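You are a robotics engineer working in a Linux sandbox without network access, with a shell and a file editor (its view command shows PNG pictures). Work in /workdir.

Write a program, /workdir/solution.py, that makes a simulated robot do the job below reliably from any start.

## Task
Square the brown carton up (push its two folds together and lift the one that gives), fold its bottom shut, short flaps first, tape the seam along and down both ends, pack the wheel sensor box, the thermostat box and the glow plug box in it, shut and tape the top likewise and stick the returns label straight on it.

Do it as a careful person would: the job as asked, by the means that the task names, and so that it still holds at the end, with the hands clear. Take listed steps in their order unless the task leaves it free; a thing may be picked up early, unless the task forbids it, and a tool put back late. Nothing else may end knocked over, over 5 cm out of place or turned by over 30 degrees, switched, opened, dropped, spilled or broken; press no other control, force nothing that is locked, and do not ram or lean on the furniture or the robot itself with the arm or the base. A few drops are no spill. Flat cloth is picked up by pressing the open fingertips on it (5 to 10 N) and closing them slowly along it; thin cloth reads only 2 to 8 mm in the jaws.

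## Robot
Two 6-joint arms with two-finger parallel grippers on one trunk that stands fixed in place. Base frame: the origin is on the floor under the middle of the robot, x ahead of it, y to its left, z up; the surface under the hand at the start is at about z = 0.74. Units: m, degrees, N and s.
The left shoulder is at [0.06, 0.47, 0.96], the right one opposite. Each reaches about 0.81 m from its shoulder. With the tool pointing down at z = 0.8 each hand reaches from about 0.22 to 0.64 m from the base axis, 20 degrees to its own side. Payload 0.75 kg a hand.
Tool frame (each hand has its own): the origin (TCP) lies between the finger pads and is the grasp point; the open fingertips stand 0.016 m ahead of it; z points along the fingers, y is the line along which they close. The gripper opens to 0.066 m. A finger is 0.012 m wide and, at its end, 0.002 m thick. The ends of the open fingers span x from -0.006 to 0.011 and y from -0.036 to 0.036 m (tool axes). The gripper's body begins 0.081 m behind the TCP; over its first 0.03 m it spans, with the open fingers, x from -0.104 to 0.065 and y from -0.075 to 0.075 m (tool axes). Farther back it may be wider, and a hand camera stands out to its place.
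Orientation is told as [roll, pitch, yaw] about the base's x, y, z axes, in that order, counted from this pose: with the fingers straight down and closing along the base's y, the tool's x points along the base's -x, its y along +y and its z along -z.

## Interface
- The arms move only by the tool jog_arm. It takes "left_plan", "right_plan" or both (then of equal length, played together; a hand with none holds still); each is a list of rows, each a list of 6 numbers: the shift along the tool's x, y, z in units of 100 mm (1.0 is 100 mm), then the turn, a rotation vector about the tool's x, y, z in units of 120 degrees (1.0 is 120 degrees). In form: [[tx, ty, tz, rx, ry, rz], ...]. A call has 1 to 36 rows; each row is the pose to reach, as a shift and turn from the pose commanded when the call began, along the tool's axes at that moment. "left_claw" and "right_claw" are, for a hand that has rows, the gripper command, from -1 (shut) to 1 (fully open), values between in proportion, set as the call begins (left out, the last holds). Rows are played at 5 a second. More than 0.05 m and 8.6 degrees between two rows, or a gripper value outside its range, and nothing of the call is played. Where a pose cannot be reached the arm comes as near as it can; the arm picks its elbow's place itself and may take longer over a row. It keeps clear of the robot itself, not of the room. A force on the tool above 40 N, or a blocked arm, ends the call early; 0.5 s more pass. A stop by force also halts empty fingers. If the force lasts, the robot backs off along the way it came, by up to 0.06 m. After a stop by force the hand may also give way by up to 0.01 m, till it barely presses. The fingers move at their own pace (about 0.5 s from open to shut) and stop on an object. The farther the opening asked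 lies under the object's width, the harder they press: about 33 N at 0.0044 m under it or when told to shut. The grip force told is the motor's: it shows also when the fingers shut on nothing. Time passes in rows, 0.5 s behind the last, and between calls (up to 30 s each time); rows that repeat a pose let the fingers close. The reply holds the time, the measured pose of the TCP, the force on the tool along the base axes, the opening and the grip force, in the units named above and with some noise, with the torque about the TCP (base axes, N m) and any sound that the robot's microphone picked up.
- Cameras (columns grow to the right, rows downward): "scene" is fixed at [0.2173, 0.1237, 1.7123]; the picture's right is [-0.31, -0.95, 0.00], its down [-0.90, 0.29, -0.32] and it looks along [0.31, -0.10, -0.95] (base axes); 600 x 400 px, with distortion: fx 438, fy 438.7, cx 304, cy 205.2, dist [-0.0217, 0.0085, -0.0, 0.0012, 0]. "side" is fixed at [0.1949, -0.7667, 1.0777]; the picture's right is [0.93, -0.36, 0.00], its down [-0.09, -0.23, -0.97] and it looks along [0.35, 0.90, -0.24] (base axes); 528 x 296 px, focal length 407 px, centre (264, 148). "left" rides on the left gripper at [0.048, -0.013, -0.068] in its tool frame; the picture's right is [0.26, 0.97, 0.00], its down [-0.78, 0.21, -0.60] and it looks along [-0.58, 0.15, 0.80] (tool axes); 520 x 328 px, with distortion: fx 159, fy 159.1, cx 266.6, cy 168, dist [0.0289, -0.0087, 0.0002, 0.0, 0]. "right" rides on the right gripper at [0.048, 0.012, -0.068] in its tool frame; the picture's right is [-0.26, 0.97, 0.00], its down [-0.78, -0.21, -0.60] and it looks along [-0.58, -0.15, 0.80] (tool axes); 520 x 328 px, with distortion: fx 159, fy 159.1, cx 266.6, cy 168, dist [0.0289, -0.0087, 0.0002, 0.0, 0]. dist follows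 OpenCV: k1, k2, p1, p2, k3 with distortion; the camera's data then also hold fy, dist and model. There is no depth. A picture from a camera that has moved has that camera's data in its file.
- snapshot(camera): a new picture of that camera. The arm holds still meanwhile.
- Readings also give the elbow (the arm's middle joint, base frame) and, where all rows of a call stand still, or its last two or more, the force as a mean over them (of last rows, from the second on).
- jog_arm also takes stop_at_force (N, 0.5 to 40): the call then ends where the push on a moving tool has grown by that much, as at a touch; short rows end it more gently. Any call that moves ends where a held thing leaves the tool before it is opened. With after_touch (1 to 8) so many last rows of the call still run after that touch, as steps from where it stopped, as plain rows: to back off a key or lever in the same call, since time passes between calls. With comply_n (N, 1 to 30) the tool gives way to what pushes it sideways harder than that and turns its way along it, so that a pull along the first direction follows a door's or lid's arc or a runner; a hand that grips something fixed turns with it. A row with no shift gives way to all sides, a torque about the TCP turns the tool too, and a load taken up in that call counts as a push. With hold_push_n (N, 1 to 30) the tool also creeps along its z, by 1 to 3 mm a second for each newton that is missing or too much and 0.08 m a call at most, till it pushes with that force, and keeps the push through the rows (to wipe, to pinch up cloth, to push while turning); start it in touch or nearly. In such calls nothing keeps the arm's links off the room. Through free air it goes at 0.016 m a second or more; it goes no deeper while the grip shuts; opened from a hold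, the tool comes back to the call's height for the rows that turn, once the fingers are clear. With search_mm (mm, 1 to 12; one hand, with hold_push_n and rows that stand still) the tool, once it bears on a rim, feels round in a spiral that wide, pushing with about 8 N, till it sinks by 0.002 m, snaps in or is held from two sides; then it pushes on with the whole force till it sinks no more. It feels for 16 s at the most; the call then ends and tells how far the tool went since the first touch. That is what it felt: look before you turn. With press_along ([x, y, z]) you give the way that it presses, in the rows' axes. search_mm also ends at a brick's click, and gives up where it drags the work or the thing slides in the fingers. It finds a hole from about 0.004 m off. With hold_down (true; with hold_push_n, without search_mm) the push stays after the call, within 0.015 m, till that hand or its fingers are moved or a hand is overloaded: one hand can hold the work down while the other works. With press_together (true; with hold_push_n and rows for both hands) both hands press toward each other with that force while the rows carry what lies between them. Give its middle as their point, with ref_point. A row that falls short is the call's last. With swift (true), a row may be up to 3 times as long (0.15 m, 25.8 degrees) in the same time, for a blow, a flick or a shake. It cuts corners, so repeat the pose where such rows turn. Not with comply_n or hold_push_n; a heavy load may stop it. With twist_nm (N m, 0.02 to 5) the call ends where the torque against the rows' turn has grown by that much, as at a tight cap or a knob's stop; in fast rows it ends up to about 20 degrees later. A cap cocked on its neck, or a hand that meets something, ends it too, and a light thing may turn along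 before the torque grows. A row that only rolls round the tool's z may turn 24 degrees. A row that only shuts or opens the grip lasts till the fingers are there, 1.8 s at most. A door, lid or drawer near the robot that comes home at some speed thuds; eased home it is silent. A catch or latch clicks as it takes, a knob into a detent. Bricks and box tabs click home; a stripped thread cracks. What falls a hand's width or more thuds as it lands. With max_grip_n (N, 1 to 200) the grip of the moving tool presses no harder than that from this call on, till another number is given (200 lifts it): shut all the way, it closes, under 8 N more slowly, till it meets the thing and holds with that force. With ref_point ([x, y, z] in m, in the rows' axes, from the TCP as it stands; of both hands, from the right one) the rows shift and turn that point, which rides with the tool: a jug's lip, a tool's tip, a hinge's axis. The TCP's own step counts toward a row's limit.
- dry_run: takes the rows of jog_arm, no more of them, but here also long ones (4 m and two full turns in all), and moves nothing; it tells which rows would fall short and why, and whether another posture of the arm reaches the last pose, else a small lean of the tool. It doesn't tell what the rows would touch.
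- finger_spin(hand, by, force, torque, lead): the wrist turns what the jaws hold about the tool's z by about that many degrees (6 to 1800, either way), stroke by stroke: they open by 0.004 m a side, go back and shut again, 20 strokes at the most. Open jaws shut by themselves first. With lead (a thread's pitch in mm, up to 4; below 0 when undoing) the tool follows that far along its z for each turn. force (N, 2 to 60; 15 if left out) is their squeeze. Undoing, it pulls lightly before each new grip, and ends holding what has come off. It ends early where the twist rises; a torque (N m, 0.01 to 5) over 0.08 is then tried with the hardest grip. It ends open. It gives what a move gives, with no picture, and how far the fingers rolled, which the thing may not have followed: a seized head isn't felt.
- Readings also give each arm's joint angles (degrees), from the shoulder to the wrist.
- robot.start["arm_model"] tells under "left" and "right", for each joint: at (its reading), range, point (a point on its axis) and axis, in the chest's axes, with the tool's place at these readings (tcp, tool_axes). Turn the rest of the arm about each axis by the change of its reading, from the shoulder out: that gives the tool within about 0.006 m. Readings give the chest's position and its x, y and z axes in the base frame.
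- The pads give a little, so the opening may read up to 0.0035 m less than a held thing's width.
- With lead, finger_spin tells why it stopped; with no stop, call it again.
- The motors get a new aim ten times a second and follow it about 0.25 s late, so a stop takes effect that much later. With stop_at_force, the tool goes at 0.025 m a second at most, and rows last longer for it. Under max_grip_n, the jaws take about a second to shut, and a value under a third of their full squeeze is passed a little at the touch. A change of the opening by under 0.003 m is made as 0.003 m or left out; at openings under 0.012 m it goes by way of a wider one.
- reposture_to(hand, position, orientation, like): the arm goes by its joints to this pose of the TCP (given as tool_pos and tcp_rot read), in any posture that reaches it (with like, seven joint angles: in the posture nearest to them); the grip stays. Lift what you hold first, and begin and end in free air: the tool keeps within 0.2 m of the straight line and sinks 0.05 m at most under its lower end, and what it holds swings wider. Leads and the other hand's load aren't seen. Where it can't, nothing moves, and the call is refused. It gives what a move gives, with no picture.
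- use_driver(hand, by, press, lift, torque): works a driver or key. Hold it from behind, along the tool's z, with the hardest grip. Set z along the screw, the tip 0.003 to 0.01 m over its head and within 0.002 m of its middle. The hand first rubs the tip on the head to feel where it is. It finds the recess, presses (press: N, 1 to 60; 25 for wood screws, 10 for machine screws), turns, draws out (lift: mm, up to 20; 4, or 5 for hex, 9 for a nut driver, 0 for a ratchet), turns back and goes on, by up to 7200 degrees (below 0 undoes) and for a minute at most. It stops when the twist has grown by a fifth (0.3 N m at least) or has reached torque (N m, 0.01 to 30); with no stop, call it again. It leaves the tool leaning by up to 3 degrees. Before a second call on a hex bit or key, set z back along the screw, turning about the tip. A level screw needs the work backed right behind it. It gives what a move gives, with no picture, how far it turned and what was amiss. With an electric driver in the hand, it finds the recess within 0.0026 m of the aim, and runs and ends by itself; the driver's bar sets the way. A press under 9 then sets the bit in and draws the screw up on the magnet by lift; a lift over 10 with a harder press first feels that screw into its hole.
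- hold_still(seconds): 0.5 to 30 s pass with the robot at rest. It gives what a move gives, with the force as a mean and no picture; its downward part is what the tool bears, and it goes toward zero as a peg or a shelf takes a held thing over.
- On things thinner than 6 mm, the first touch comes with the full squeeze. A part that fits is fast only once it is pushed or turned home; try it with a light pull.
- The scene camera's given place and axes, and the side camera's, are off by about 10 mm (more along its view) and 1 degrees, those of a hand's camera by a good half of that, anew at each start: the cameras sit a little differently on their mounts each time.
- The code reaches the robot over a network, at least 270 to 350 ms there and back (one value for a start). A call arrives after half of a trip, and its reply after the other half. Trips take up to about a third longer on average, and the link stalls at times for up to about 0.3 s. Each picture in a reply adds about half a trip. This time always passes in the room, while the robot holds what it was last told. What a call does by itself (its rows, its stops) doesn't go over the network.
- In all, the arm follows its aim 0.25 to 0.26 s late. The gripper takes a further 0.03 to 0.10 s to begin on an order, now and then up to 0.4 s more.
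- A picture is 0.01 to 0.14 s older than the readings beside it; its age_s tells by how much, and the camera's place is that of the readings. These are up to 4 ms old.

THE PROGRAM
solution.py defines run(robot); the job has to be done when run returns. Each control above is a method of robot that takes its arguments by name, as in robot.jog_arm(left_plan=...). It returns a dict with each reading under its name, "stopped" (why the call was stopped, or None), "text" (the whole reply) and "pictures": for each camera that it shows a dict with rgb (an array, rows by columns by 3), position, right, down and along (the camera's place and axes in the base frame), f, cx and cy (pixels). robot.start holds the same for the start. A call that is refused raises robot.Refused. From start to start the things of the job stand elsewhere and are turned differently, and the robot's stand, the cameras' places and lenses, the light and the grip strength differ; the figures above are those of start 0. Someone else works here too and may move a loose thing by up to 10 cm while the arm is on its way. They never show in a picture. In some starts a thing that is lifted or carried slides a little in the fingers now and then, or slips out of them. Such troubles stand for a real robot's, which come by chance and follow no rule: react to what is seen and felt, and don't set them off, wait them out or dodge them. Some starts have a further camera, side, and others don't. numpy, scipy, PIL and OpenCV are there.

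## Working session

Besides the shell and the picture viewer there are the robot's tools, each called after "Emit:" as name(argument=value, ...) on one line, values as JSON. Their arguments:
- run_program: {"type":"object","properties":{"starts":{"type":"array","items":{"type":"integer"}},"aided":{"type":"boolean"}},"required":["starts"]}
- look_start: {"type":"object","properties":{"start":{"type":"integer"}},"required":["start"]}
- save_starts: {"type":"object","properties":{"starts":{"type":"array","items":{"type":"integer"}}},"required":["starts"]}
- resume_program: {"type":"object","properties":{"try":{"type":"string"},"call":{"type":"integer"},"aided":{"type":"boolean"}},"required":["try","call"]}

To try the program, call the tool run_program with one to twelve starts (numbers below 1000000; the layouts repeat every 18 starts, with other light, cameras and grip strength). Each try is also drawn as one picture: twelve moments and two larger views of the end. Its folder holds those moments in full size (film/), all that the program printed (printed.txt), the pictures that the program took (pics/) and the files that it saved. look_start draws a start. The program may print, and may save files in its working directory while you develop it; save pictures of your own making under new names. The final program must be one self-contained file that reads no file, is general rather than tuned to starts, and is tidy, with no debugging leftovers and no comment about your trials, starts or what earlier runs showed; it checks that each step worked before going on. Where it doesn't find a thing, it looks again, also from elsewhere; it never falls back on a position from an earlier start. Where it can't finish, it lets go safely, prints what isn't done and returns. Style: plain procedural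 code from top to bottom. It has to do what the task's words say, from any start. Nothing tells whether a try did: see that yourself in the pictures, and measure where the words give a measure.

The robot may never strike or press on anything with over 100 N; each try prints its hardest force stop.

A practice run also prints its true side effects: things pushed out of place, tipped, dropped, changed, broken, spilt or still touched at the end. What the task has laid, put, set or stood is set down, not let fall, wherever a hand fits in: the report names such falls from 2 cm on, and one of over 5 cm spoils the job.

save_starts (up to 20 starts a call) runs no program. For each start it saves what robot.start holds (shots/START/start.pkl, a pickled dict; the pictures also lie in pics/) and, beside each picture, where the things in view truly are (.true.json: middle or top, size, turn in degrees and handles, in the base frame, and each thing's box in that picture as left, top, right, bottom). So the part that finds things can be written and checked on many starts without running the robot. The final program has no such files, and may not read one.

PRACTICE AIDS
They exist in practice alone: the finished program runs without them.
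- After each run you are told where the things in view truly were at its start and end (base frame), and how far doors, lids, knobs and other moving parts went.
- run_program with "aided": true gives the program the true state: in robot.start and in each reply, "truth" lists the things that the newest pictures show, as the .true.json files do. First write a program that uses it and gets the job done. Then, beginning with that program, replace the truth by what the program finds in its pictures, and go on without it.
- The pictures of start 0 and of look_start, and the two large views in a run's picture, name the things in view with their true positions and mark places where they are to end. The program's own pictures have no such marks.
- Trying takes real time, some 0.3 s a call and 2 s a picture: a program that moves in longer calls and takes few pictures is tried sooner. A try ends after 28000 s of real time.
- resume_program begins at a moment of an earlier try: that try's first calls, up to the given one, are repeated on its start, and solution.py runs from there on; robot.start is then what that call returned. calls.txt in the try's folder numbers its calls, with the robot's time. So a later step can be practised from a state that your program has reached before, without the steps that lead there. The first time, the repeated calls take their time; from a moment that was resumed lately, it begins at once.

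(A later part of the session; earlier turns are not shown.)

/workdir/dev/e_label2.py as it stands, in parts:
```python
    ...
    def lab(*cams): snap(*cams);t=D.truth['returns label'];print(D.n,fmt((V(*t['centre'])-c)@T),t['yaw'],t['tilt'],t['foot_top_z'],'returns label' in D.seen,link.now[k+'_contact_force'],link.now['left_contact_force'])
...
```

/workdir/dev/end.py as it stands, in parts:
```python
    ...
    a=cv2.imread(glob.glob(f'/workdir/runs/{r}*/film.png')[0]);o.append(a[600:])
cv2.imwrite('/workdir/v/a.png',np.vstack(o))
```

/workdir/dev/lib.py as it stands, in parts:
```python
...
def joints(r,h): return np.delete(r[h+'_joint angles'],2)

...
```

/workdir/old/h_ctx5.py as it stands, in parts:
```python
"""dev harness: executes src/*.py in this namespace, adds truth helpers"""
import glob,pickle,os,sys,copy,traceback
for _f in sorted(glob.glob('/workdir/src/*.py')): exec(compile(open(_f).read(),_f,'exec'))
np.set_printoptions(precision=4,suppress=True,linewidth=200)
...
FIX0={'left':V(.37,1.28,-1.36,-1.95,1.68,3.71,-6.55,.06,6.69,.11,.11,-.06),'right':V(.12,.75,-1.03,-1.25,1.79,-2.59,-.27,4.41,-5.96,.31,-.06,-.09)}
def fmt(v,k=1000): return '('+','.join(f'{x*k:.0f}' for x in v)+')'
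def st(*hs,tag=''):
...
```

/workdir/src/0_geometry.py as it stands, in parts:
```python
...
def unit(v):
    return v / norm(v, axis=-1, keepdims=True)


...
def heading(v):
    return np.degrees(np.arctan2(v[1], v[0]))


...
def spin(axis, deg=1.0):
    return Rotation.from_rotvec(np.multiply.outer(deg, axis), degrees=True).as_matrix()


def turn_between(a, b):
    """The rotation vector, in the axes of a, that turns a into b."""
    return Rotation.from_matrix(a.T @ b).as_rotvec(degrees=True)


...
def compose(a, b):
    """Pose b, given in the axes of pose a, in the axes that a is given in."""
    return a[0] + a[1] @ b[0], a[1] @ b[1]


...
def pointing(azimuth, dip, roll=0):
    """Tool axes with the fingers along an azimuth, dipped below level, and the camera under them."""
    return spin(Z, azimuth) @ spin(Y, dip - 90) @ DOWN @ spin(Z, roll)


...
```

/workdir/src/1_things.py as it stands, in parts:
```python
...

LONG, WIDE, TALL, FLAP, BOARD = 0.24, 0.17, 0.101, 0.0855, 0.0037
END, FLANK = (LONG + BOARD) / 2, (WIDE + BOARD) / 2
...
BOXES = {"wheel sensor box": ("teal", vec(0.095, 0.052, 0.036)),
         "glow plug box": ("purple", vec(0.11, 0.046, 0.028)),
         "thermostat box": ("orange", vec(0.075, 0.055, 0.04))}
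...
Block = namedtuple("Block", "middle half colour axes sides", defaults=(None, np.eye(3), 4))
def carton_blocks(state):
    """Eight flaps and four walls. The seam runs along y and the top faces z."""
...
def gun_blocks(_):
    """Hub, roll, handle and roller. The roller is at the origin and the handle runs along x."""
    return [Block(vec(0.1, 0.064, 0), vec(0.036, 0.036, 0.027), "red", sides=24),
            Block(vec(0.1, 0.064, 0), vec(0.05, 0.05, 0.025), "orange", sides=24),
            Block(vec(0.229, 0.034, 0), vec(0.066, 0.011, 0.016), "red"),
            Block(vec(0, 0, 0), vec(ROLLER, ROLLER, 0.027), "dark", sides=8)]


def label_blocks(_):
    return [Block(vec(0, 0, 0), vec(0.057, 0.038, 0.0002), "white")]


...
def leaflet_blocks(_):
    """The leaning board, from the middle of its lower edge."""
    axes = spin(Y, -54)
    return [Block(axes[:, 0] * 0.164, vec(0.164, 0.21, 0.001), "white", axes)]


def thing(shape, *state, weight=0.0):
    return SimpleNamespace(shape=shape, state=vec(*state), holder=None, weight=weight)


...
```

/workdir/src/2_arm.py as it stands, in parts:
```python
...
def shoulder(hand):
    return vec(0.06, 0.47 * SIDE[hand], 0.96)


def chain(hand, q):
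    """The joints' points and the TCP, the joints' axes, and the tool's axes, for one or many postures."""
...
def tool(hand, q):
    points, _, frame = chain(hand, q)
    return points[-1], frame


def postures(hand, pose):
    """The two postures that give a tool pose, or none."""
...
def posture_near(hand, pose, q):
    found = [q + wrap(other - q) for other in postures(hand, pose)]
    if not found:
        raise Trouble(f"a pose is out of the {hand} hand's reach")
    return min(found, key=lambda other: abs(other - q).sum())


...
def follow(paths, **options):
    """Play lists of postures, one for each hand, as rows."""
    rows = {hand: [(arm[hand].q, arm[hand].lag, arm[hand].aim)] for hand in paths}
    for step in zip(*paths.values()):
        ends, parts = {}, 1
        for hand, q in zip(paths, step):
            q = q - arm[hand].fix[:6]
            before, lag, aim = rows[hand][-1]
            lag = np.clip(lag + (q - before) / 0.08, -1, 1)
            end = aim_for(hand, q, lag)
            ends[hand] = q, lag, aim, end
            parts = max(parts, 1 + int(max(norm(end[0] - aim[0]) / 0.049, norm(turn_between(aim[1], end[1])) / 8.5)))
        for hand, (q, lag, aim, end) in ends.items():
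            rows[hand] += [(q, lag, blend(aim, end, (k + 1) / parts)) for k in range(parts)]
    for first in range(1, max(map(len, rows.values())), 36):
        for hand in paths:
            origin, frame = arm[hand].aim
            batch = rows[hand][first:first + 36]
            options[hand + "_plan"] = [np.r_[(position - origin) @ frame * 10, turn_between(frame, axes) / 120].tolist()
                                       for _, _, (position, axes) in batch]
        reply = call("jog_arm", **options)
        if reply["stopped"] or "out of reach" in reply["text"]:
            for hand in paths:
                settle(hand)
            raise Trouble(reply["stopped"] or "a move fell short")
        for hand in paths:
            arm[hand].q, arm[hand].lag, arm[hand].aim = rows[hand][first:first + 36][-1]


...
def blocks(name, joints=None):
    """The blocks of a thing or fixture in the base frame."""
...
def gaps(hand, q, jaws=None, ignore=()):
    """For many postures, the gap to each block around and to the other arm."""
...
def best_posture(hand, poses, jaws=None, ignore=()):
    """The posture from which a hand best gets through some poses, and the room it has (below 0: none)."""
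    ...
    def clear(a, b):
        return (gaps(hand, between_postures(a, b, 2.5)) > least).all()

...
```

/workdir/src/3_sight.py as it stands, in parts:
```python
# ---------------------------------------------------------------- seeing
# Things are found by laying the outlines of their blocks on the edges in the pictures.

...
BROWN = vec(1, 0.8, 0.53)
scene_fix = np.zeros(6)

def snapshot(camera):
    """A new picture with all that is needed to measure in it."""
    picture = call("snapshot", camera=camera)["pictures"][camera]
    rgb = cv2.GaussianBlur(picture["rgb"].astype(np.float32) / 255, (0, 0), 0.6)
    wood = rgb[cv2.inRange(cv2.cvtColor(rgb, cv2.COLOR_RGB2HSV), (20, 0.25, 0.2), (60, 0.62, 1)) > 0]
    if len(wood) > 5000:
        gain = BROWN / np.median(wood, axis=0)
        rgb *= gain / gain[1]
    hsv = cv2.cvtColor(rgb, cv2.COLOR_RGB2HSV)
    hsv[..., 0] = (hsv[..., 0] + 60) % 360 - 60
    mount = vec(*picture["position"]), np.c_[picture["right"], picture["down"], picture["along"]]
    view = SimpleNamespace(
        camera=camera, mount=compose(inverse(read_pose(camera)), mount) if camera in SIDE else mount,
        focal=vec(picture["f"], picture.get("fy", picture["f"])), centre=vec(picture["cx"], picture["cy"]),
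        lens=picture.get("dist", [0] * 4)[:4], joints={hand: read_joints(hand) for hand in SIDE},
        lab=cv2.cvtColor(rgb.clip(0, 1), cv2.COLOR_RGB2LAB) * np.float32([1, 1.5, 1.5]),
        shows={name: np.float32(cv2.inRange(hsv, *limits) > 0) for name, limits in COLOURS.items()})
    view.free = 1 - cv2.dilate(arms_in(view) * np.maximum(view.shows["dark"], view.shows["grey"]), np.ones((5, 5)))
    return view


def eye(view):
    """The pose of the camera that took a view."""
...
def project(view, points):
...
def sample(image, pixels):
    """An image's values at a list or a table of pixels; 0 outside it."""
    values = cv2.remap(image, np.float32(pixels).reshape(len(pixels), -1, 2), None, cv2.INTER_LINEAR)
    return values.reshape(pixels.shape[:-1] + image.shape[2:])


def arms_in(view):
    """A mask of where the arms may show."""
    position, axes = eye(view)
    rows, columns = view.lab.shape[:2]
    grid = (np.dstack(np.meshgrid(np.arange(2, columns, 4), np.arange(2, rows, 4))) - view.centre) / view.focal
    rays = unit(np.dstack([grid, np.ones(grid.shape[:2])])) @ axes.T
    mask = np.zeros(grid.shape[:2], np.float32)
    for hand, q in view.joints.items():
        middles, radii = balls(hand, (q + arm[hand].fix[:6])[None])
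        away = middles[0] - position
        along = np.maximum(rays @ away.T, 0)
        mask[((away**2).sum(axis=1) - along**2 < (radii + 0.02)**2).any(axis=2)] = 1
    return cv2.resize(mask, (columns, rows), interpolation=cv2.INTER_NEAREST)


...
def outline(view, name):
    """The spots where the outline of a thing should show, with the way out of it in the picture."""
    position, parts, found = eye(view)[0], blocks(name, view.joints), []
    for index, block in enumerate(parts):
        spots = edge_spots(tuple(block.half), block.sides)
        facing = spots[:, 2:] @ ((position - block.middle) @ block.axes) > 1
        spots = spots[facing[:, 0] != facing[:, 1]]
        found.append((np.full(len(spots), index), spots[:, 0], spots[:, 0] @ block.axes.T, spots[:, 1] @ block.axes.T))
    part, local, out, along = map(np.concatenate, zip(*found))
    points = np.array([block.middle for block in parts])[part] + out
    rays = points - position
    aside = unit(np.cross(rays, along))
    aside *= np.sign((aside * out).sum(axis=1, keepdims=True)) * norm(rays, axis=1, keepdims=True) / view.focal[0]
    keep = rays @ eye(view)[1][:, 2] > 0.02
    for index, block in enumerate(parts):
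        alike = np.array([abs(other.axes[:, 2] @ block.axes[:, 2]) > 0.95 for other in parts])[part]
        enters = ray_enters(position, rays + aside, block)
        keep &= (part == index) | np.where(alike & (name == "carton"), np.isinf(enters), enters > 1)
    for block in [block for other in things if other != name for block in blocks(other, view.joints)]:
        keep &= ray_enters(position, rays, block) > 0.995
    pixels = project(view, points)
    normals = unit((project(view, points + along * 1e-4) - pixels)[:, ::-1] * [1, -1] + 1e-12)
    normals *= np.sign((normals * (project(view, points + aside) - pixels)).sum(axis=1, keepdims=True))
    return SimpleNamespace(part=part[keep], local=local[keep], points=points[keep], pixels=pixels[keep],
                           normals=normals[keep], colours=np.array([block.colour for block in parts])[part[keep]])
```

```bash
cd /workdir && python3 - <<'E'
s=open('src/3_sight.py').read()
s=s.replace('''    view.free = 1 - cv2.dilate(arms_in(view) * np.maximum(view.shows["dark"], view.shows["grey"]), np.ones((5, 5)))
''','''    arms = arms_in(view) * np.maximum(view.shows["dark"], view.shows["grey"])
    view.free = 1 - cv2.dilate(arms, np.ones((7, 7)), borderValue=1)
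''')
s+='''

def contrast(view, pixels, normals, colour):
    """How sharply a patch of a colour ends at some pixels, going along the normals."""
    across, along = (norm(sample(view.lab, pixels + step) - sample(view.lab, pixels - step), axis=-1)
                     for step in (normals * 0.7, normals[..., ::-1] * [0.7, -0.7]))
    inside, outside = (sample(view.shows[colour], pixels + normals * reach) for reach in (-1.5, 2))
    return np.maximum(across - along, 0) * inside * (1 - 0.9 * outside * (colour != "brown")) * sample(view.free, pixels)


def belief(strength):
    return strength**2 / (strength**2 + 6)


def match(view, name, window):
    """The outline's spots that the arms leave free, each with the edge found within some pixels of it."""
    spots = outline(view, name)
    free = sample(view.free, spots.pixels) > 0.5
    spots = SimpleNamespace(**{key: values[free] for key, values in vars(spots).items()})
    offsets = np.arange(-window, window + 0.1, 0.25 if window < 5 else 1)
    pixels = spots.pixels[:, None] + spots.normals[:, None] * offsets[:, None]
    strength = np.zeros(pixels.shape[:2])
    for colour in set(spots.colours):
        own = spots.colours == colour
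        strength[own] = contrast(view, pixels[own], spots.normals[own, None], colour)
    merit = belief(strength) * (strength >= maximum_filter(strength, (1, 7))) * np.exp(-(offsets / window)**2 / 2)
    spots.edges, spots.belief = pixels[np.arange(len(pixels)), merit.argmax(axis=1)], merit.max(axis=1)
    return spots


def agreement(views, name):
    """The share of a thing's outline that lies on edges. An outline that hardly shows counts for little."""
    beliefs = np.concatenate([match(view, name, 2).belief for view in views])
    return beliefs.sum() / (len(beliefs) + 6)


def fit(views, names, unknowns, windows):
    """Adjust unknowns, pairs of an array and how far off it may be, till the outlines lie on the edges."""
    slots = [(values, i, spreads[i]) for values, spreads in unknowns for i in np.flatnonzero(spreads)]
    gone = np.zeros(len(slots))

    def misses():
        parts = {name: Block(*map(np.array, zip(*blocks(name, views[0].joints)))) for name in names}
        found = []
        for view, matches in zip(views, marks):
            points = [parts[name].middle[m.part] + np.einsum("nij,nj->ni", parts[name].axes[m.part], m.local)
                      for name, m in zip(names, matches)]
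            found.append(project(view, np.concatenate(points)))
        return ((np.concatenate(found) - edges) * normals).sum(axis=1)

    for window in windows:
        marks = [[match(view, name, window) for name in names] for view in views]
        edges, normals, beliefs = map(np.concatenate, zip(*[(m.edges, m.normals, m.belief) for row in marks for m in row]))
        now, slopes, step = misses(), [], np.zeros(len(slots))
        for values, i, spread in slots:
            values[i] += spread / 100
            slopes.append((misses() - now) * 100)
            values[i] -= spread / 100
        slopes = np.array(slopes)
        for _ in range(12):
            weighted = slopes * 0.3 * beliefs / (1 + ((now + step @ slopes) / (window / 3))**2) / (window / 2)**2
            step = -np.linalg.solve(weighted @ slopes.T + np.eye(len(slots)), weighted @ now + gone)
        gone += step
        for (values, i, spread), part in zip(slots, step):
            values[i] += spread * part


def search(view, name, reach, turn, count):
    """The states, within a reach and a turn on the bench, in which a thing's outline best suits a view."""
    state = things[name].state
    guess = state.copy()
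    size = max(norm(block.middle) + norm(block.half) for block in things[name].shape(state))
    xs, ys, yaws = (np.linspace(-limit, limit, 1 + 2 * int(limit / step + 0.5))
                    for limit, step in zip((*reach, turn), (0.007, 0.007, min(0.5 / size, 10))))
    shifts = np.stack(np.meshgrid(xs, ys, 0, indexing="ij"), axis=-1)[:, :, 0]
    grid = np.dstack(np.meshgrid(np.arange(view.lab.shape[1]), np.arange(view.lab.shape[0])))

    @cache
    def edge_map(colour, sector):
        edges = belief(contrast(view, grid, vec(cos(sector * 20), sin(sector * 20)), colour)) + 0.3 * (1 - view.free)
        return cv2.GaussianBlur(maximum_filter(cv2.blur(np.float32(edges), (2, 2)), 3), (0, 0), 1) - np.float32(0.3)

    scores = np.zeros((len(yaws), len(xs), len(ys)))
    for score, yaw in zip(scores, yaws):
        state[YAW] = guess[YAW] + yaw
        spots, first = outline(view, name), blocks(name)[0]
        likely = sample(cv2.blur(view.shows[first.colour], (15, 15)) + 1 - view.free, project(view, first.middle + shifts)) > 0.1
        chosen = slice(None, None, 1 + len(spots.points) // 120)
        for point, normal, colour in zip(spots.points[chosen], spots.normals[chosen], spots.colours[chosen]):
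            values = sample(edge_map(colour, round(heading(normal) / 20) % 18), project(view, point + shifts[likely]))
            score[likely] += values / len(spots.points[chosen])
    state[:] = guess
    peaks = np.argsort(-scores * (scores >= maximum_filter(scores, 5)), axis=None)[:count]
    return [guess + np.r_[shifts[i, j], 0, 0, yaws[k], 0 * guess[6:]] for k, i, j in zip(*np.unravel_index(peaks, scores.shape))]
'''
s=s.replace('''    values = cv2.remap(image, np.float32(pixels).reshape(len(pixels), -1, 2), None, cv2.INTER_LINEAR)
    return values.reshape(pixels.shape[:-1] + image.shape[2:])
''','''    values = np.zeros(pixels.shape[:-1] + image.shape[2:], np.float32)
    if len(pixels):
        values.flat = cv2.remap(image, np.float32(pixels).reshape(len(pixels), -1, 2), None, cv2.INTER_LINEAR)
    return values
''')
open('src/3_sight.py','w').write(s)
E
cat > dev/h.py <<'E'
"""dev harness: executes src/*.py in this namespace, adds truth helpers"""
import glob,pickle,os,sys,copy,traceback,time
for _f in sorted(glob.glob('/workdir/src/*.py')): exec(compile(open(_f).read(),_f,'exec'))
np.set_printoptions(precision=4,suppress=True,linewidth=200)
V=vec
D=SimpleNamespace(n=0,truth={},seen=[],mock=False,robot=None)
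def fmt(v,k=1000): return '('+','.join(f'{x*k:.0f}' for x in v)+')'
def dump():
    return dict(n=D.n,truth=D.truth,seen=D.seen,now={k:v for k,v in link.now.items() if k not in('pictures','truth')},arm=arm,scene_fix=scene_fix,
        things={k:{**vars(t),'shape':None} for k,t in things.items()},job=globals().get('job'))
def restore(st):
    D.n=st['n'];link.now.update(st['now']);D.truth=st['truth'];D.seen=st['seen'];arm.update(st['arm']);scene_fix[:]=st['scene_fix'];things.clear()
    for k,t in st['things'].items(): things[k]=SimpleNamespace(**{**t,'shape':SHAPES[k]})
    if st.get('job'): vars(job).update(vars(st['job']))
class Still:
    def __init__(s,pic): s.pic=pic
    def snapshot(s,camera): return dict(pictures={camera:s.pic})
def load(f,state=False):
    """a saved snapshot as a view"""
    d=pickle.load(open(f[:-4]+'.pkl','rb'));keep=link.robot
    if state: restore(d)
    link.now.update(d.get('now') or d['r']);pic={**d['pic'],'rgb':cv2.imread(f[:-4]+'.png')[:,:,::-1]}
    link.robot=Still(pic);v=snapshot(f[:-4].split('_')[-1]);link.robot=keep;v.rgb=pic['rgb'];v.name=f[-14:-4];v.truth=d['truth'];return v
def draw(v,names=None,sc=1,crop=None):
    im=cv2.resize((v.rgb[:,:,::-1]+(1-v.free[...,None])*V(40,0,0)).clip(0,255).astype(np.uint8),None,fx=sc,fy=sc,interpolation=cv2.INTER_CUBIC);P=[]
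    for n in names or things:
        m=match(v,n,2)
        for p,b in zip((m.pixels+.5)*sc-.5,m.belief): P.append(p);cv2.circle(im,(int(p[0]*8),int(p[1]*8)),6,(0,255,0) if b>.5 else (255,0,255),-1,cv2.LINE_AA,3)
    if crop:
        c=(np.min(P,0)+np.max(P,0))/2 if P else V(*im.shape[1::-1])/2;im=cv2.getRectSubPix(im,crop,tuple(c.round()+.5))
    cv2.putText(im,v.name,(3,12),0,.4,(0,255,255),1);return im
def sheet(ims,cols=3,out='/workdir/v/a.png'):
    h=max(i.shape[0] for i in ims);w=max(i.shape[1] for i in ims);M=np.zeros((-(-len(ims)//cols)*h,cols*w,3),np.uint8)
    for k,i in enumerate(ims): M[k//cols*h:k//cols*h+i.shape[0],k%cols*w:k%cols*w+i.shape[1]]=i
    cv2.imwrite(out,M)
def why(hand,poses):
    q=None
    for p in poses:
        ps=postures(hand,p)
        if not ps: print('  out of reach',fmt(p[0]),round(norm(p[0]-p[1]@LINKS[5]-shoulder(hand)),3));continue
        q=ps[0] if q is None else posture_near(hand,p,q)
        g=gaps(hand,q[None])[0];print('  ',fmt(p[0]),fmt(q,1),gapnames()[g.argmin()],round(g.min(),3))
def gapnames(): return [n+str(i) for n in [*FIXTURES,*[n for n in things if not things[n].holder]] for i,b in enumerate(blocks(n))]+['base','other']
E
cat > dev/t_find.py <<'E'
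from h import *
for run in sys.argv[1:]:
    things.clear();scene_fix[:]=0
    for k in SIDE: arm[k].fix[:]=0
    v=load(f'/workdir/runs/{run}/s002_scene.png')
    L=[('carton',thing(carton_blocks,.45,0,.7467,0,90,0,2,*[0]*8),(.2,.25),40),('label',thing(label_blocks,.4,-.35,.815,0,0,0),(.25,.25),60),('gun',thing(gun_blocks,.5,-.5,.769,180,0,90),(.3,.3),60),('leaflet',thing(leaflet_blocks,.72,0,.741,0,0,0),(.2,.25),30)]
    L+=[(n,thing(lambda s,c=c,z=z:[Block(V(0,0,0),z/2,c)],.5,.3,.74+z[2]/2,0,0,0),(.3,.3),90) for n,(c,z) in BOXES.items()]
    for n,t,r,a in L:
        t0=time.time();things[n]=t;o=[]
        for s in search(v,n,r,a,4):
            t.state[:]=s;fit([v],[n],[(t.state,V(.01,.01,0,0,0,5))],(4,3,2));o.append((agreement([v],n),t.state.copy()))
        t.state[:]=max(o,key=lambda a:a[0])[1];print(n,[round(float(a[0]),2) for a in o],t.state[[0,1,5]],round(time.time()-t0,1))
    vs=[v]+[load(f) for f in sorted(glob.glob(f'/workdir/runs/{run}/s*t.png'))]
    t0=time.time()
    fit(vs,list(things),[(arm[k].fix,V(*[3]*6,6,6,6,.6,.6,.6)) for k in SIDE]+[(scene_fix,V(12,12,20,1,1,1))]+[(t.state,V(.03,.03,0,0,0,3)) for t in things.values()],(30,30,20,20,12,8,4,3,2,2))
    print(time.time()-t0,[round(float(agreement([v],'carton')),2) for v in vs])
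    for k in SIDE: print(arm[k].fix.round(2))
    print(scene_fix,{n:t.state[[0,1,5]] for n,t in things.items()})
    sheet([draw(v) for v in vs[:3]+vs[17:20]])
E
cd dev && python3 t_find.py 008_start0 008_start4 008_start1
```

```text
carton [0.88, 0.56, 0.56, 0.56] [ 0.4894 -0.017  -0.982 ] 2.1
label [0.85, 0.61, 0.65, 0.6] [ 0.4095 -0.3291 -0.6419] 1.1
gun [0.69, 0.35, 0.37, 0.36] [ 0.5579 -0.5372 81.0851] 3.6
leaflet [0.73, 0.49, 0.45, 0.41] [ 0.7665 -0.0357 -0.3491] 1.9
wheel sensor box [0.84, 0.31, 0.31, 0.33] [0.3824 0.2529 2.7179] 1.0
glow plug box [0.84, 0.3, 0.3, 0.32] [ 0.6354  0.2869 58.4531] 0.9
thermostat box [0.85, 0.41, 0.42, 0.0] [  0.5215   0.3483 -52.1674] 0.9
9.975356817245483 [0.92, 0.86, 0.86, 0.87, 0.9, 0.85, 0.9, 0.88, 0.81, 0.87, 0.85, 0.86, 0.89, 0.89, 0.87, 0.77, 0.87, 0.89, 0.92, 0.88, 0.88, 0.87, 0.85, 0.89, 0.85, 0.85, 0.88, 0.89, 0.89, 0.9, 0.88, 0.91, 0.88]
[ 0.6   0.27 -0.03 -1.94  1.35  3.81 -5.53 -0.5   8.67  0.11  0.04 -0.18]
[ 0.6   0.21 -0.08 -1.49  1.4  -2.12  0.65  4.24 -6.83  0.3  -0.11 -0.12]
[  4.4784 -10.3535   6.6315  -1.318    0.1274  -0.4711] {'carton': array([ 0.4743, -0.0192, -0.0411]), 'label': array([ 0.4005, -0.3294,  0.0578]), 'gun': array([ 0.5439, -0.531 , 80.9751]), 'leaflet': array([ 0.7458, -0.0393, -0.117 ]), 'wheel sensor box': array([0.3696, 0.2712, 3.1427]), 'glow plug box': array([ 0.6169,  0.2834, 59.0287]), 'thermostat box': array([  0.5048,   0.3424, -52.7991])}
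carton [0.71, 0.5, 0.47, 0.46] [ 0.492  -0.0294 -1.0729] 2.0
label [0.77, 0.56, 0.43, 0.54] [ 0.4126 -0.3418 -0.2323] 1.0
gun [0.62, 0.37, 0.35, 0.34] [ 0.5637 -0.5503 80.5242] 3.3
leaflet [0.7, 0.45, 0.41, 0.43] [ 0.7755 -0.0578 -0.3531] 1.8
wheel sensor box [0.84, 0.32, 0.33, 0.16] [  0.3714   0.3146 -42.8218] 1.0
glow plug box [0.85, 0.36, 0.32, 0.25] [  0.555    0.3068 -62.8362] 0.9
thermostat box [0.83, 0.42, 0.39, 0.4] [0.6647 0.3232 6.5699] 0.8
9.70524287223816 [0.92, 0.88, 0.88, 0.88, 0.93, 0.86, 0.89, 0.9, 0.85, 0.9, 0.9, 0.89, 0.89, 0.91, 0.89, 0.8, 0.88, 0.86, 0.91, 0.89, 0.88, 0.88, 0.87, 0.87, 0.88, 0.87, 0.89, 0.89, 0.89, 0.91, 0.88, 0.91, 0.88]
[-0.16  0.09 -0.43  0.36  0.53  3.58 -2.97  0.6   8.67  0.23 -0.39 -0.18]
[ 0.17  0.17 -0.54 -0.16  0.42  0.12 -2.63  0.02  0.95  0.23 -0.28  0.  ]
[-0.8081 -3.4831 20.5493 -0.7593 -0.439  -0.3793] {'carton': array([ 0.482 , -0.0197, -0.0375]), 'label': array([ 0.4068, -0.3297, -0.0418]), 'gun': array([ 0.5527, -0.5351, 81.1754]), 'leaflet': array([ 0.7561, -0.0404,  0.0005]), 'wheel sensor box': array([  0.3607,   0.312 , -42.4733]), 'glow plug box': array([  0.5387,   0.305 , -62.0579]), 'thermostat box': array([0.6459, 0.3222, 5.6949])}
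carton [0.82, 0.55, 0.56, 0.5] [ 0.4906 -0.016  -0.0375] 1.8
label [0.85, 0.62, 0.54, 0.58] [ 0.4151 -0.3197 -0.2379] 0.8
gun [0.65, 0.38, 0.4, 0.41] [ 0.5564 -0.5207 80.8178] 2.5
leaflet [0.9, 0.45, 0.44, 0.4] [ 0.7603 -0.0359 -0.3004] 1.7
wheel sensor box [0.82, 0.32, 0.32, 0.3] [ 0.3828  0.3281 65.1432] 0.7
glow plug box [0.82, 0.28, 0.29, 0.26] [0.5914 0.3444 6.948 ] 0.7
thermostat box [0.85, 0.38, 0.33, 0.32] [  0.5199   0.2479 -35.5233] 0.7
8.05123496055603 [0.91, 0.89, 0.9, 0.89, 0.92, 0.86, 0.89, 0.9, 0.88, 0.9, 0.89, 0.89, 0.9, 0.9, 0.88, 0.8, 0.88, 0.87, 0.91, 0.9, 0.88, 0.87, 0.84, 0.87, 0.89, 0.87, 0.88, 0.89, 0.91, 0.91, 0.88, 0.9, 0.89]
[ 0.18 -0.26  0.25  0.78  0.51  0.82 -2.06 -3.42  2.26 -0.11 -0.08 -0.02]
[ 0.11 -0.17  0.4  -1.18  1.68 -1.08 -4.39  1.66  4.54 -0.2   0.1  -0.08]
[  4.361    1.0411 -15.9711  -0.6097   0.3784   0.096 ] {'carton': array([ 0.4755, -0.0223, -0.3495]), 'label': array([ 0.3988, -0.332 , -0.2457]), 'gun': array([ 0.5435, -0.5372, 81.1947]), 'leaflet': array([ 0.7458, -0.0439, -0.7826]), 'wheel sensor box': array([ 0.3678,  0.3242, 65.3302]), 'glow plug box': array([0.5776, 0.3397, 6.0857]), 'thermostat box': array([  0.5046,   0.2429, -36.8916])}
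```

View /workdir/v/a.png

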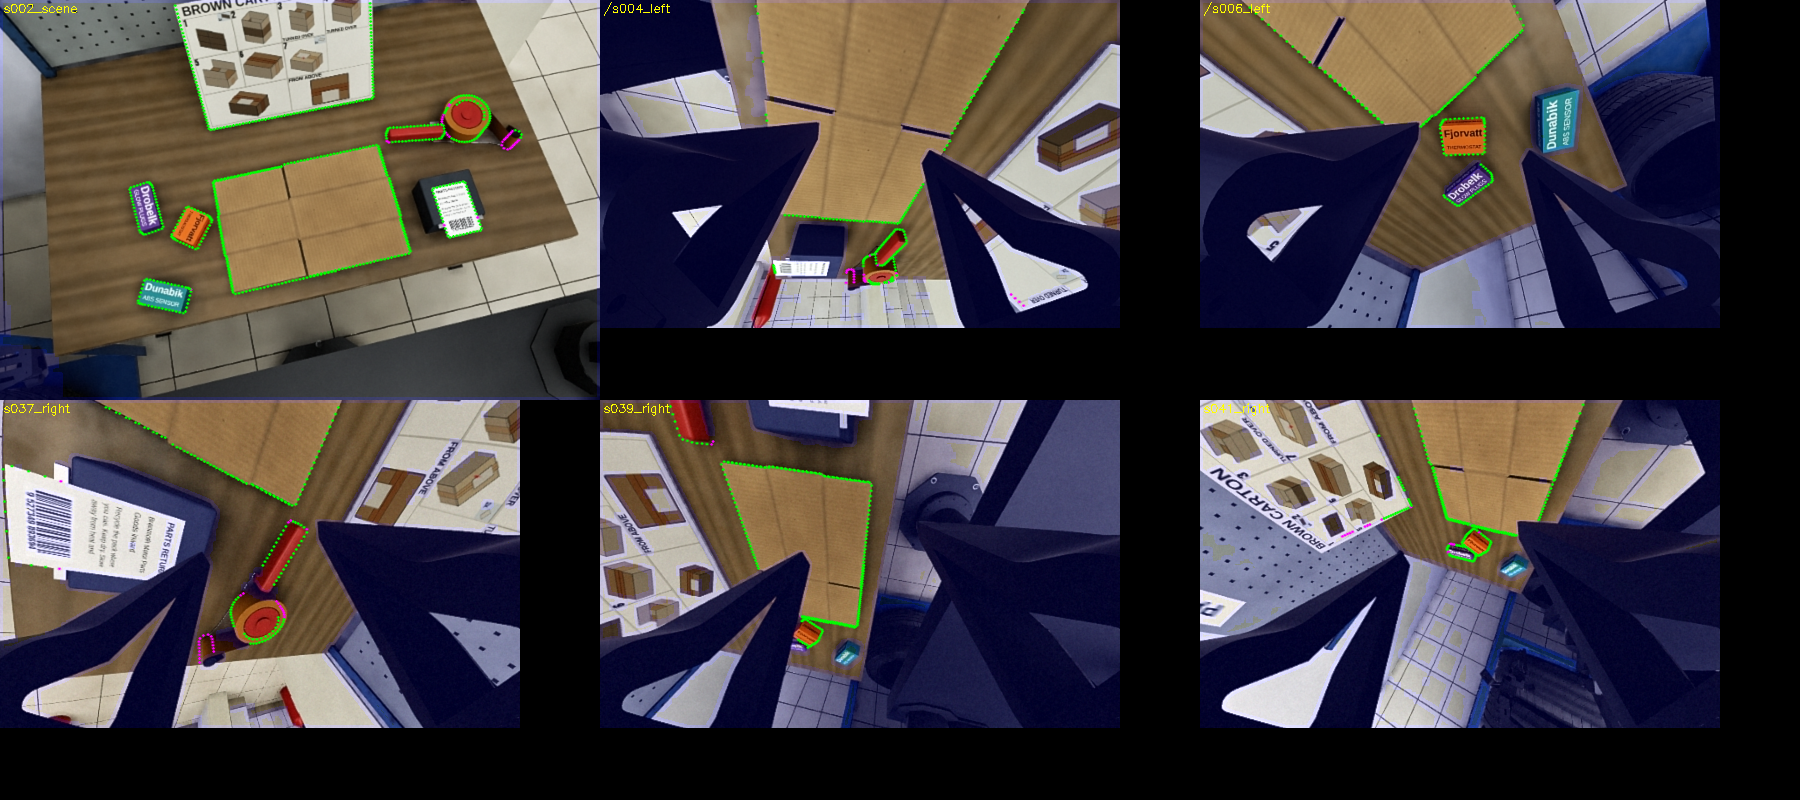

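```bash
cd /workdir && python3 - <<'E'
s=open('src/3_sight.py').read()
s=s.replace('''    view.free = 1 - cv2.dilate(arms, np.ones((7, 7)), borderValue=1)
''','''    view.free = 1 - cv2.dilate(cv2.erode(arms, np.ones((3, 3))), np.ones((9, 9)), borderValue=1)
''')
s=s.replace('''        mask[((away**2).sum(axis=1) - along**2 < (radii + 0.02)**2).any(axis=2)] = 1''','''        spans = norm(away, axis=1)
        mask[(spans**2 - along**2 < np.minimum(radii + 0.015, spans * 0.7)**2 * (spans > radii)).any(axis=2)] = 1''')
s=s.replace("found.append((np.full(len(spots), index), spots[:, 0], spots[:, 0] @ block.axes.T, spots[:, 1] @ block.axes.T))","found.append((np.full(len(spots), index), spots[:, 0] / block.half, *(spots.swapaxes(0, 1)[:2] @ block.axes.T)))")
s=s.replace('''            points = [parts[name].middle[m.part] + np.einsum("nij,nj->ni", parts[name].axes[m.part], m.local)
                      for name, m in zip(names, matches)]''','''            points = [block.middle[m.part] + np.einsum("nij,nj->ni", block.axes[m.part], m.local * block.half[m.part])
                      for block, m in zip(parts, matches)]''')
s=s.replace("parts = {name: Block(*map(np.array, zip(*blocks(name, views[0].joints)))) for name in names}","parts = [Block(*map(np.array, zip(*blocks(name, views[0].joints)))) for name in names]")
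open('src/3_sight.py','w').write(s)
E
cat > dev/t_dims.py <<'E'
from h import *
import h
for run in sys.argv[1:]:
    things.clear();scene_fix[:]=0
    for k in SIDE: arm[k].fix[:]=0
    v=load(f'/workdir/runs/{run}/s002_scene.png')
    vs=[v]+[load(f) for f in sorted(glob.glob(f'/workdir/runs/{run}/s*t.png'))]
    T={t['name']:t for v in vs for t in v.truth}
    c=V(0,0,0,0,0,0);g=V(.1,.064,.036,.027,.05,.025,.229,.034,.066,.011,.016,0,0);l=V(54,.164,.21)
    def cb(s):
        B=carton_blocks(s)
        return [b._replace(half=b.half+V(c[i//2%2],c[2+i//2%2],0)) if i<8 else b._replace(half=b.half+V(c[4+i//2%2],0,0)) for i,b in enumerate(B)]
    gb=lambda s:[Block(V(g[0],g[1],0),V(g[2],g[2],g[3]),'red',sides=24),Block(V(g[0],g[1],0),V(g[4],g[4],g[5]),'orange',sides=24),Block(V(g[6],g[7],0),g[8:11].copy(),'red',spin(Z,g[11]))]
    lb=lambda s:[Block(spin(Y,-l[0])[:,0]*l[1],V(l[1],l[2],.001),'white',spin(Y,-l[0]))]
    things.update(carton=thing(cb,.48,-.02,.7467,0,90,0,2,*[0]*8),label=thing(label_blocks,.405,-.33,.815,0,0,0),gun=thing(gb,.556,-.536,.769,180,0,82),leaflet=thing(lb,.7525,-.04,.741,0,0,0))
    for n,(co,z) in BOXES.items(): things[n]=thing(lambda s,c=co,z=z:[Block(V(0,0,0),z/2,c)],*T[n]['centre'],0,0,T[n]['yaw'])
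    U=[(arm[k].fix,V(*[3]*6,6,6,6,.6,.6,.6)) for k in SIDE]+[(scene_fix,V(12,12,20,1,1,1))]
    fit(vs,list(things),U,(30,20,12,8,4))
    fit(vs,list(things),U+[(c,c*0+.003),(g,V(*[.005]*11,2,0)),(l,V(3,.01,.01)),(things['leaflet'].state,V(.005,0,.005)),(things['carton'].state,V(0,0,.002)),(things['label'].state,V(.002,0,.002))],(6,4,4,3,3,2,2))
    for k in SIDE: print(arm[k].fix.round(2))
    print(c*1000,g*1000,l,{n:things[n].state[:3] for n in('leaflet','carton','label')},[round(float(agreement(vs,n)),2) for n in things],sep='\n')
    near=sorted(vs,key=lambda v:-len(match(v,'gun',2).part)/norm(eye(v)[0]-V(.62,-.42,.77)))
    sheet([draw(v,['gun'],3,(560,560)) for v in near[:2]+vs[:1]])
E
cd dev && python3 t_dims.py 008_start0 008_start4 008_start1
```

```text
[ 0.43  0.54 -0.59 -2.13  1.35  3.62 -6.47  0.47  8.87  0.21  0.17 -0.19]
[ 0.3   0.31 -0.35 -1.62  1.33 -2.18 -0.35  5.07 -6.12  0.37 -0.01 -0.11]
[ 0.3521 -0.0703  0.6344  0.7385  1.2128  1.1494]
[ 102.2307   59.6537   35.9632   24.1533   54.3747   23.2266  226.1052   32.1243   65.187     9.6272   15.3881 -341.9181    0.    ]
[59.9145  0.1523  0.2117]
{'leaflet': array([ 0.7529, -0.04  ,  0.7429]), 'carton': array([ 0.48  , -0.02  ,  0.7467]), 'label': array([ 0.4044, -0.33  ,  0.8147])}
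[0.9, 0.85, 0.8, 0.94, 0.76, 0.83, 0.9]
[-0.07 -0.   -0.38  0.4   0.62  3.56 -2.53 -0.19  7.96  0.17 -0.43 -0.25]
[ 0.23  0.01 -0.38 -0.16  0.48  0.23 -2.01  0.1   0.53  0.24 -0.37 -0.05]
[-0.9638 -0.5009  0.439   0.0598  0.0872  0.2852]
[ 102.7463   61.6479   36.1775   24.9823   53.9917   24.3908  227.1156   33.7374   65.0172    9.5343   15.4853 -250.2607    0.    ]
[60.3333  0.1508  0.2102]
{'leaflet': array([ 0.753 , -0.04  ,  0.7439]), 'carton': array([ 0.48  , -0.02  ,  0.7479]), 'label': array([ 0.4054, -0.33  ,  0.8158])}
[0.92, 0.84, 0.81, 0.84, 0.82, 0.88, 0.94]
[-0.2  -0.15 -0.02  0.68  0.61  0.71 -1.64 -3.57  1.89 -0.12 -0.1  -0.06]
[ 0.11  0.07 -0.1  -1.31  1.62 -1.24 -6.19  2.39  5.58 -0.19  0.32  0.03]
[-0.2016 -0.1118  0.9023  0.5993  0.7276  0.6498]
[ 102.2393   59.7944   36.0446   25.0051   54.5494   23.5122  226.1098   32.7772   65.2055    9.5017   15.4281 -213.8205    0.    ]
[60.2445  0.1516  0.211 ]
{'leaflet': array([ 0.7523, -0.04  ,  0.7451]), 'carton': array([ 0.48  , -0.02  ,  0.7469]), 'label': array([ 0.4039, -0.33  ,  0.8144])}
[0.91, 0.87, 0.83, 0.96, 0.85, 0.82, 0.88]
```

View /workdir/v/a.png

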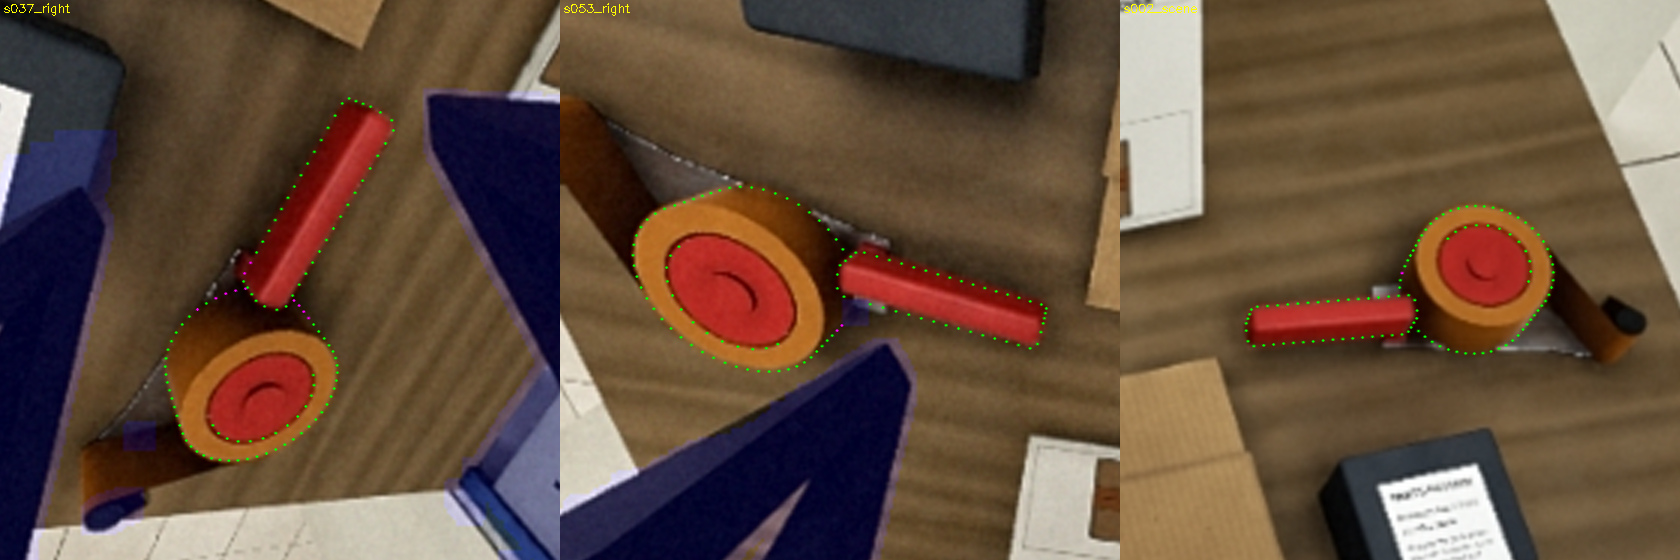

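```bash
cd /workdir && python3 - <<'E'
s=open('src/1_things.py').read()
a=s.index('    return [Block(vec(0.1, 0.064');b=s.index('def label_blocks')
s=s[:a]+'''    return [Block(vec(0.1025, 0.06, 0), vec(0.036, 0.036, 0.025), "red", sides=24),
            Block(vec(0.1025, 0.06, 0), vec(0.0543, 0.0543, 0.0238), "orange", sides=24),
            Block(vec(0.2265, 0.033, 0), vec(0.065, 0.0096, 0.0155), "red"),
            Block(vec(0.003, 0.006, 0), vec(0.017, 0.02, 0.029))]


'''+s[b:]
s=s.replace('''spin(Y, -54)
    return [Block(axes[:, 0] * 0.164, vec(0.164, 0.21, 0.001), "white", axes)]''','''spin(Y, -60)
    return [Block(axes[:, 0] * 0.1515 + Z * 0.004, vec(0.1515, 0.2105, 0.001), "white", axes)]''')
s=s.replace("0.101, 0.0855, 0.0037","0.101, 0.086, 0.0037")
open('src/1_things.py','w').write(s)
s=open('src/3_sight.py').read()
s=s.replace("spots = spots[facing[:, 0] != facing[:, 1]]","spots = spots[(facing[:, 0] != facing[:, 1]) & bool(block.colour)]")
open('src/3_sight.py','w').write(s)
E
cat > dev/t_sag.py <<'E'
from h import *
import h
K=np.zeros(12)
def torque(hand,q):
    points, axes, frame = chain(hand, q)
    weights = [(1, 7.8, (points[1] + points[2]) / 2), (2, 7.8, (points[2] + points[3]) / 2),(4, 9.8, points[4] + frame[:, 2] * 0.08)]
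    return -vec(*[sum(weight * np.cross(axes[j], middle - points[j])[2] for last, weight, middle in weights if j <= last) for j in range(6)])
e0=h.eye
def e1(view):
    if view.camera not in SIDE: return e0(view)
    fix = arm[view.camera].fix
    return compose(tool(view.camera, view.joints[view.camera] + fix[:6]+K[:6]*view.t+K[6:]*np.tanh(view.t/.05)),(view.mount[0] + fix[6:9] / 1000+view.d[:3]/1000, spin(fix[9:]+view.d[3:]) @ view.mount[1]))
h.eye=e1
for run in sys.argv[1:]:
    things.clear();scene_fix[:]=0;K[:]=0;h.eye=e0
    for k in SIDE: arm[k].fix[:]=0
    v=load(f'/workdir/runs/{run}/s002_scene.png')
    vs=[v]+[load(f) for f in sorted(glob.glob(f'/workdir/runs/{run}/s*t.png'))]
    for v in vs[1:]: v.t=torque(v.camera,v.joints[v.camera]);v.d=np.zeros(6)
    h.eye=e1
    T={t['name']:t for v in vs for t in v.truth}
    things.update(carton=thing(carton_blocks,.48,-.02,.7467,0,90,0,2,*[0]*8),label=thing(label_blocks,.405,-.33,.815,0,0,0),gun=thing(gun_blocks,.556,-.536,.769,180,0,82),leaflet=thing(leaflet_blocks,.7527,-.04,.74,0,0,0))
    for n,(co,z) in BOXES.items(): things[n]=thing(lambda s,c=co,z=z:[Block(V(0,0,0),z/2,c)],*T[n]['centre'],0,0,T[n]['yaw'])
    U=[(arm[k].fix,V(*[3]*6,6,6,6,.6,.6,.6)) for k in SIDE]+[(scene_fix,V(12,12,20,1,1,1))]
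    fit(vs,list(things),U,(30,20,12,8,4,3,2))
    def rms(): return np.mean(np.concatenate([abs(((m.edges-m.pixels)*m.normals).sum(1))[m.belief>.5] for v in vs[1:] for m in [match(v,'carton',2)]]))
    r0=rms()
    fit(vs,list(things),U+[(K,V(0,.3,.3,2,2,0,0,0,0,1,1,0))],(4,3,2,2))
    print(run,round(r0,3),round(rms(),3),K.round(2))
    for k in SIDE: print(arm[k].fix.round(2))
    for v in vs[1:]: fit([v],list(things),[(v.d,V(2,2,2,1,1,1))],(3,2))
    print(np.std([v.d for v in vs[1:]],0))
E
cd dev && python3 t_sag.py 008_start0 008_start4 008_start1
```

```text
008_start0 0.556 0.479 [ 0.   -0.05 -0.03  0.11  0.33  0.    0.    0.    0.   -0.06  0.01  0.  ]
[ 0.38  1.32 -0.94 -2.07  1.46  3.64 -5.77 -0.67  8.09  0.06  0.06 -0.14]
[ 0.28  1.18 -0.79 -1.6   1.43 -2.29  0.42  5.13 -7.7   0.36 -0.1  -0.07]
[0.7039 0.6662 0.4679 0.1122 0.0858 0.0832]
008_start4 0.5 0.494 [0.   0.03 0.05 0.16 0.14 0.   0.   0.   0.   0.03 0.   0.  ]
[-0.04 -0.47 -0.32  0.36  0.5   3.49 -2.57 -0.15  9.22  0.19 -0.41 -0.31]
[ 0.25 -0.71 -0.07 -0.18  0.28  0.33 -1.85  0.18  2.93  0.26 -0.38 -0.09]
[0.4795 0.691  0.3434 0.0725 0.0862 0.0639]
008_start1 0.543 0.492 [ 0.   -0.06  0.01 -0.39  0.15  0.    0.    0.    0.    0.01 -0.03  0.  ]
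[-0.26  0.73 -0.49  0.76  0.74  0.71 -1.33 -3.81  0.39 -0.13 -0.15 -0.07]
[ 0.11  1.07 -0.72 -1.32  1.76 -1.27 -5.71  1.99  3.62 -0.24  0.24  0.05]
[0.7733 0.8449 0.5499 0.1082 0.1005 0.1003]
```

```bash
cd /workdir && cat > dev/t_design.py <<'E'
from h import *
things.update(leaflet=thing(leaflet_blocks,.6,0,.74,0,0,0))
for k in SIDE: arm[k].q=postures(k,(vec(0.26, 0.47 * SIDE[k], 1.02), pointing(0, 85)))[0];link.now[k+'_opening']=.066
FIXTURES['stuff']=Block(V(.5,0,.74),V(.3,.6,.09))
k='left';cam=V(.048,-.013,-.068)
def J(q,pt,mount):
    def f(z):
        p,R=tool(k,q+z[:6]);p=p+R@(pt+z[6:9]/1000*mount);R=R@spin(z[9:12]*mount);W=spin(Z,z[14])
        return W@(p-V(.48,0,0))+V(z[12],z[13],0)/1000,W@R
    a=f(np.zeros(15));return np.array([np.r_[(b[0]-a[0])*1000,turn_between(a[1],b[1])]/.01 for b in (f(e*.01) for e in np.eye(15))]).T
task=[(V(.34,.05,.75),pointing(-25,39,-90)),(V(.36,.2,.83),pointing(0,20)),(V(.42,.12,.99),pointing(0,110)),(V(.4,0,.9),pointing(-53,55)),(V(.45,.13,.88),pointing(-90,0)),(V(.55,.3,.77),pointing(0,70)),(V(.36,.3,.77),pointing(-90,80)),(V(.62,.36,.77),pointing(-90,90)),(V(.36,.36,.815),pointing(-90,12,-90)),(V(.43,-.05,.78),pointing(-53,70))]
TJ=np.vstack([J(postures(k,p)[0],V(0,0,0),0)*V(1,1,1,2,2,2)[:,None] for p in task])
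C=[]
for az,dip,roll,d,ty in product(range(-150,61,30),(20,40,60,80),(0,90,-90,180),(.2,.3),(.05,.2)):
    R=pointing(az,dip,roll);look=R@unit(V(-.25,.1,1));p=V(.46,ty,.74)-look*(d+.08)-R@cam;p=p.round(2)
    if look[2]>-.55: continue
    q,room=best_posture(k,[(p,R)])
    if room>.018: C.append(((*p,az,dip,roll),q,J(q,cam,1)/V(*[.6*d/.2]*3,.1,.1,.1)[:,None]))
print(len(C))
H0=np.diag(1/V(.4,.4,.4,3,3,3,6,6,6,.4,.4,.4,30,30,.2)**2)
def err(S): return np.sqrt(np.trace(TJ@np.linalg.inv(H0+sum(C[i][2].T@C[i][2] for i in S))@TJ.T)/len(task))
S=[]
for n in range(12):
    S.append(min(range(len(C)),key=lambda i:err(S+[i])+9*(i in S)))
    for j in range(len(S)): S[j]=min(range(len(C)),key=lambda i:err(S[:j]+S[j+1:]+[i])+9*(i in S[:j]+S[j+1:]))
    print(n+1,round(err(S),2),end='; ')
    if n==7:
        print()
        for i in S: print(V(*C[i][0]),C[i][1].round())
E
cd dev && python3 t_design.py
```

```text
170
1 9.63; 2 2.11; 3 1.23; 4 1.08; 5 1.03; 6 0.99; 7 0.96; 8 0.94; 
[   0.51    0.31    0.91 -120.     60.      0.  ] [   8.   35.   73.   28.   85. -117.]
[  0.33   0.14   0.89  30.    40.   180.  ] [ 71.  27. 100. -51.  74. -54.]
[  0.47   0.34   0.89 -90.    40.   180.  ] [ -3.  24. 105.  56.  68.  56.]
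[ 0.34  0.04  0.91  0.   60.    0.  ] [ 67.  27.  86. -33.  59.  82.]
[   0.51    0.16    0.91 -120.     60.      0.  ] [  24.   44.   55.   30.   85. -100.]
[  0.37   0.03   0.92   0.    60.   -90.  ] [ 64.  30.  78. 149. -61. -13.]
[   0.51    0.27    0.93 -120.     60.    180.  ] [13. 35. 68. 29. 87. 69.]
[  0.32   0.06   0.89   0.    40.   180.  ] [ 75.  26. 101. -62.  57. -66.]
9 0.93; 10 0.91; 11 0.9; 12 0.89; 
```

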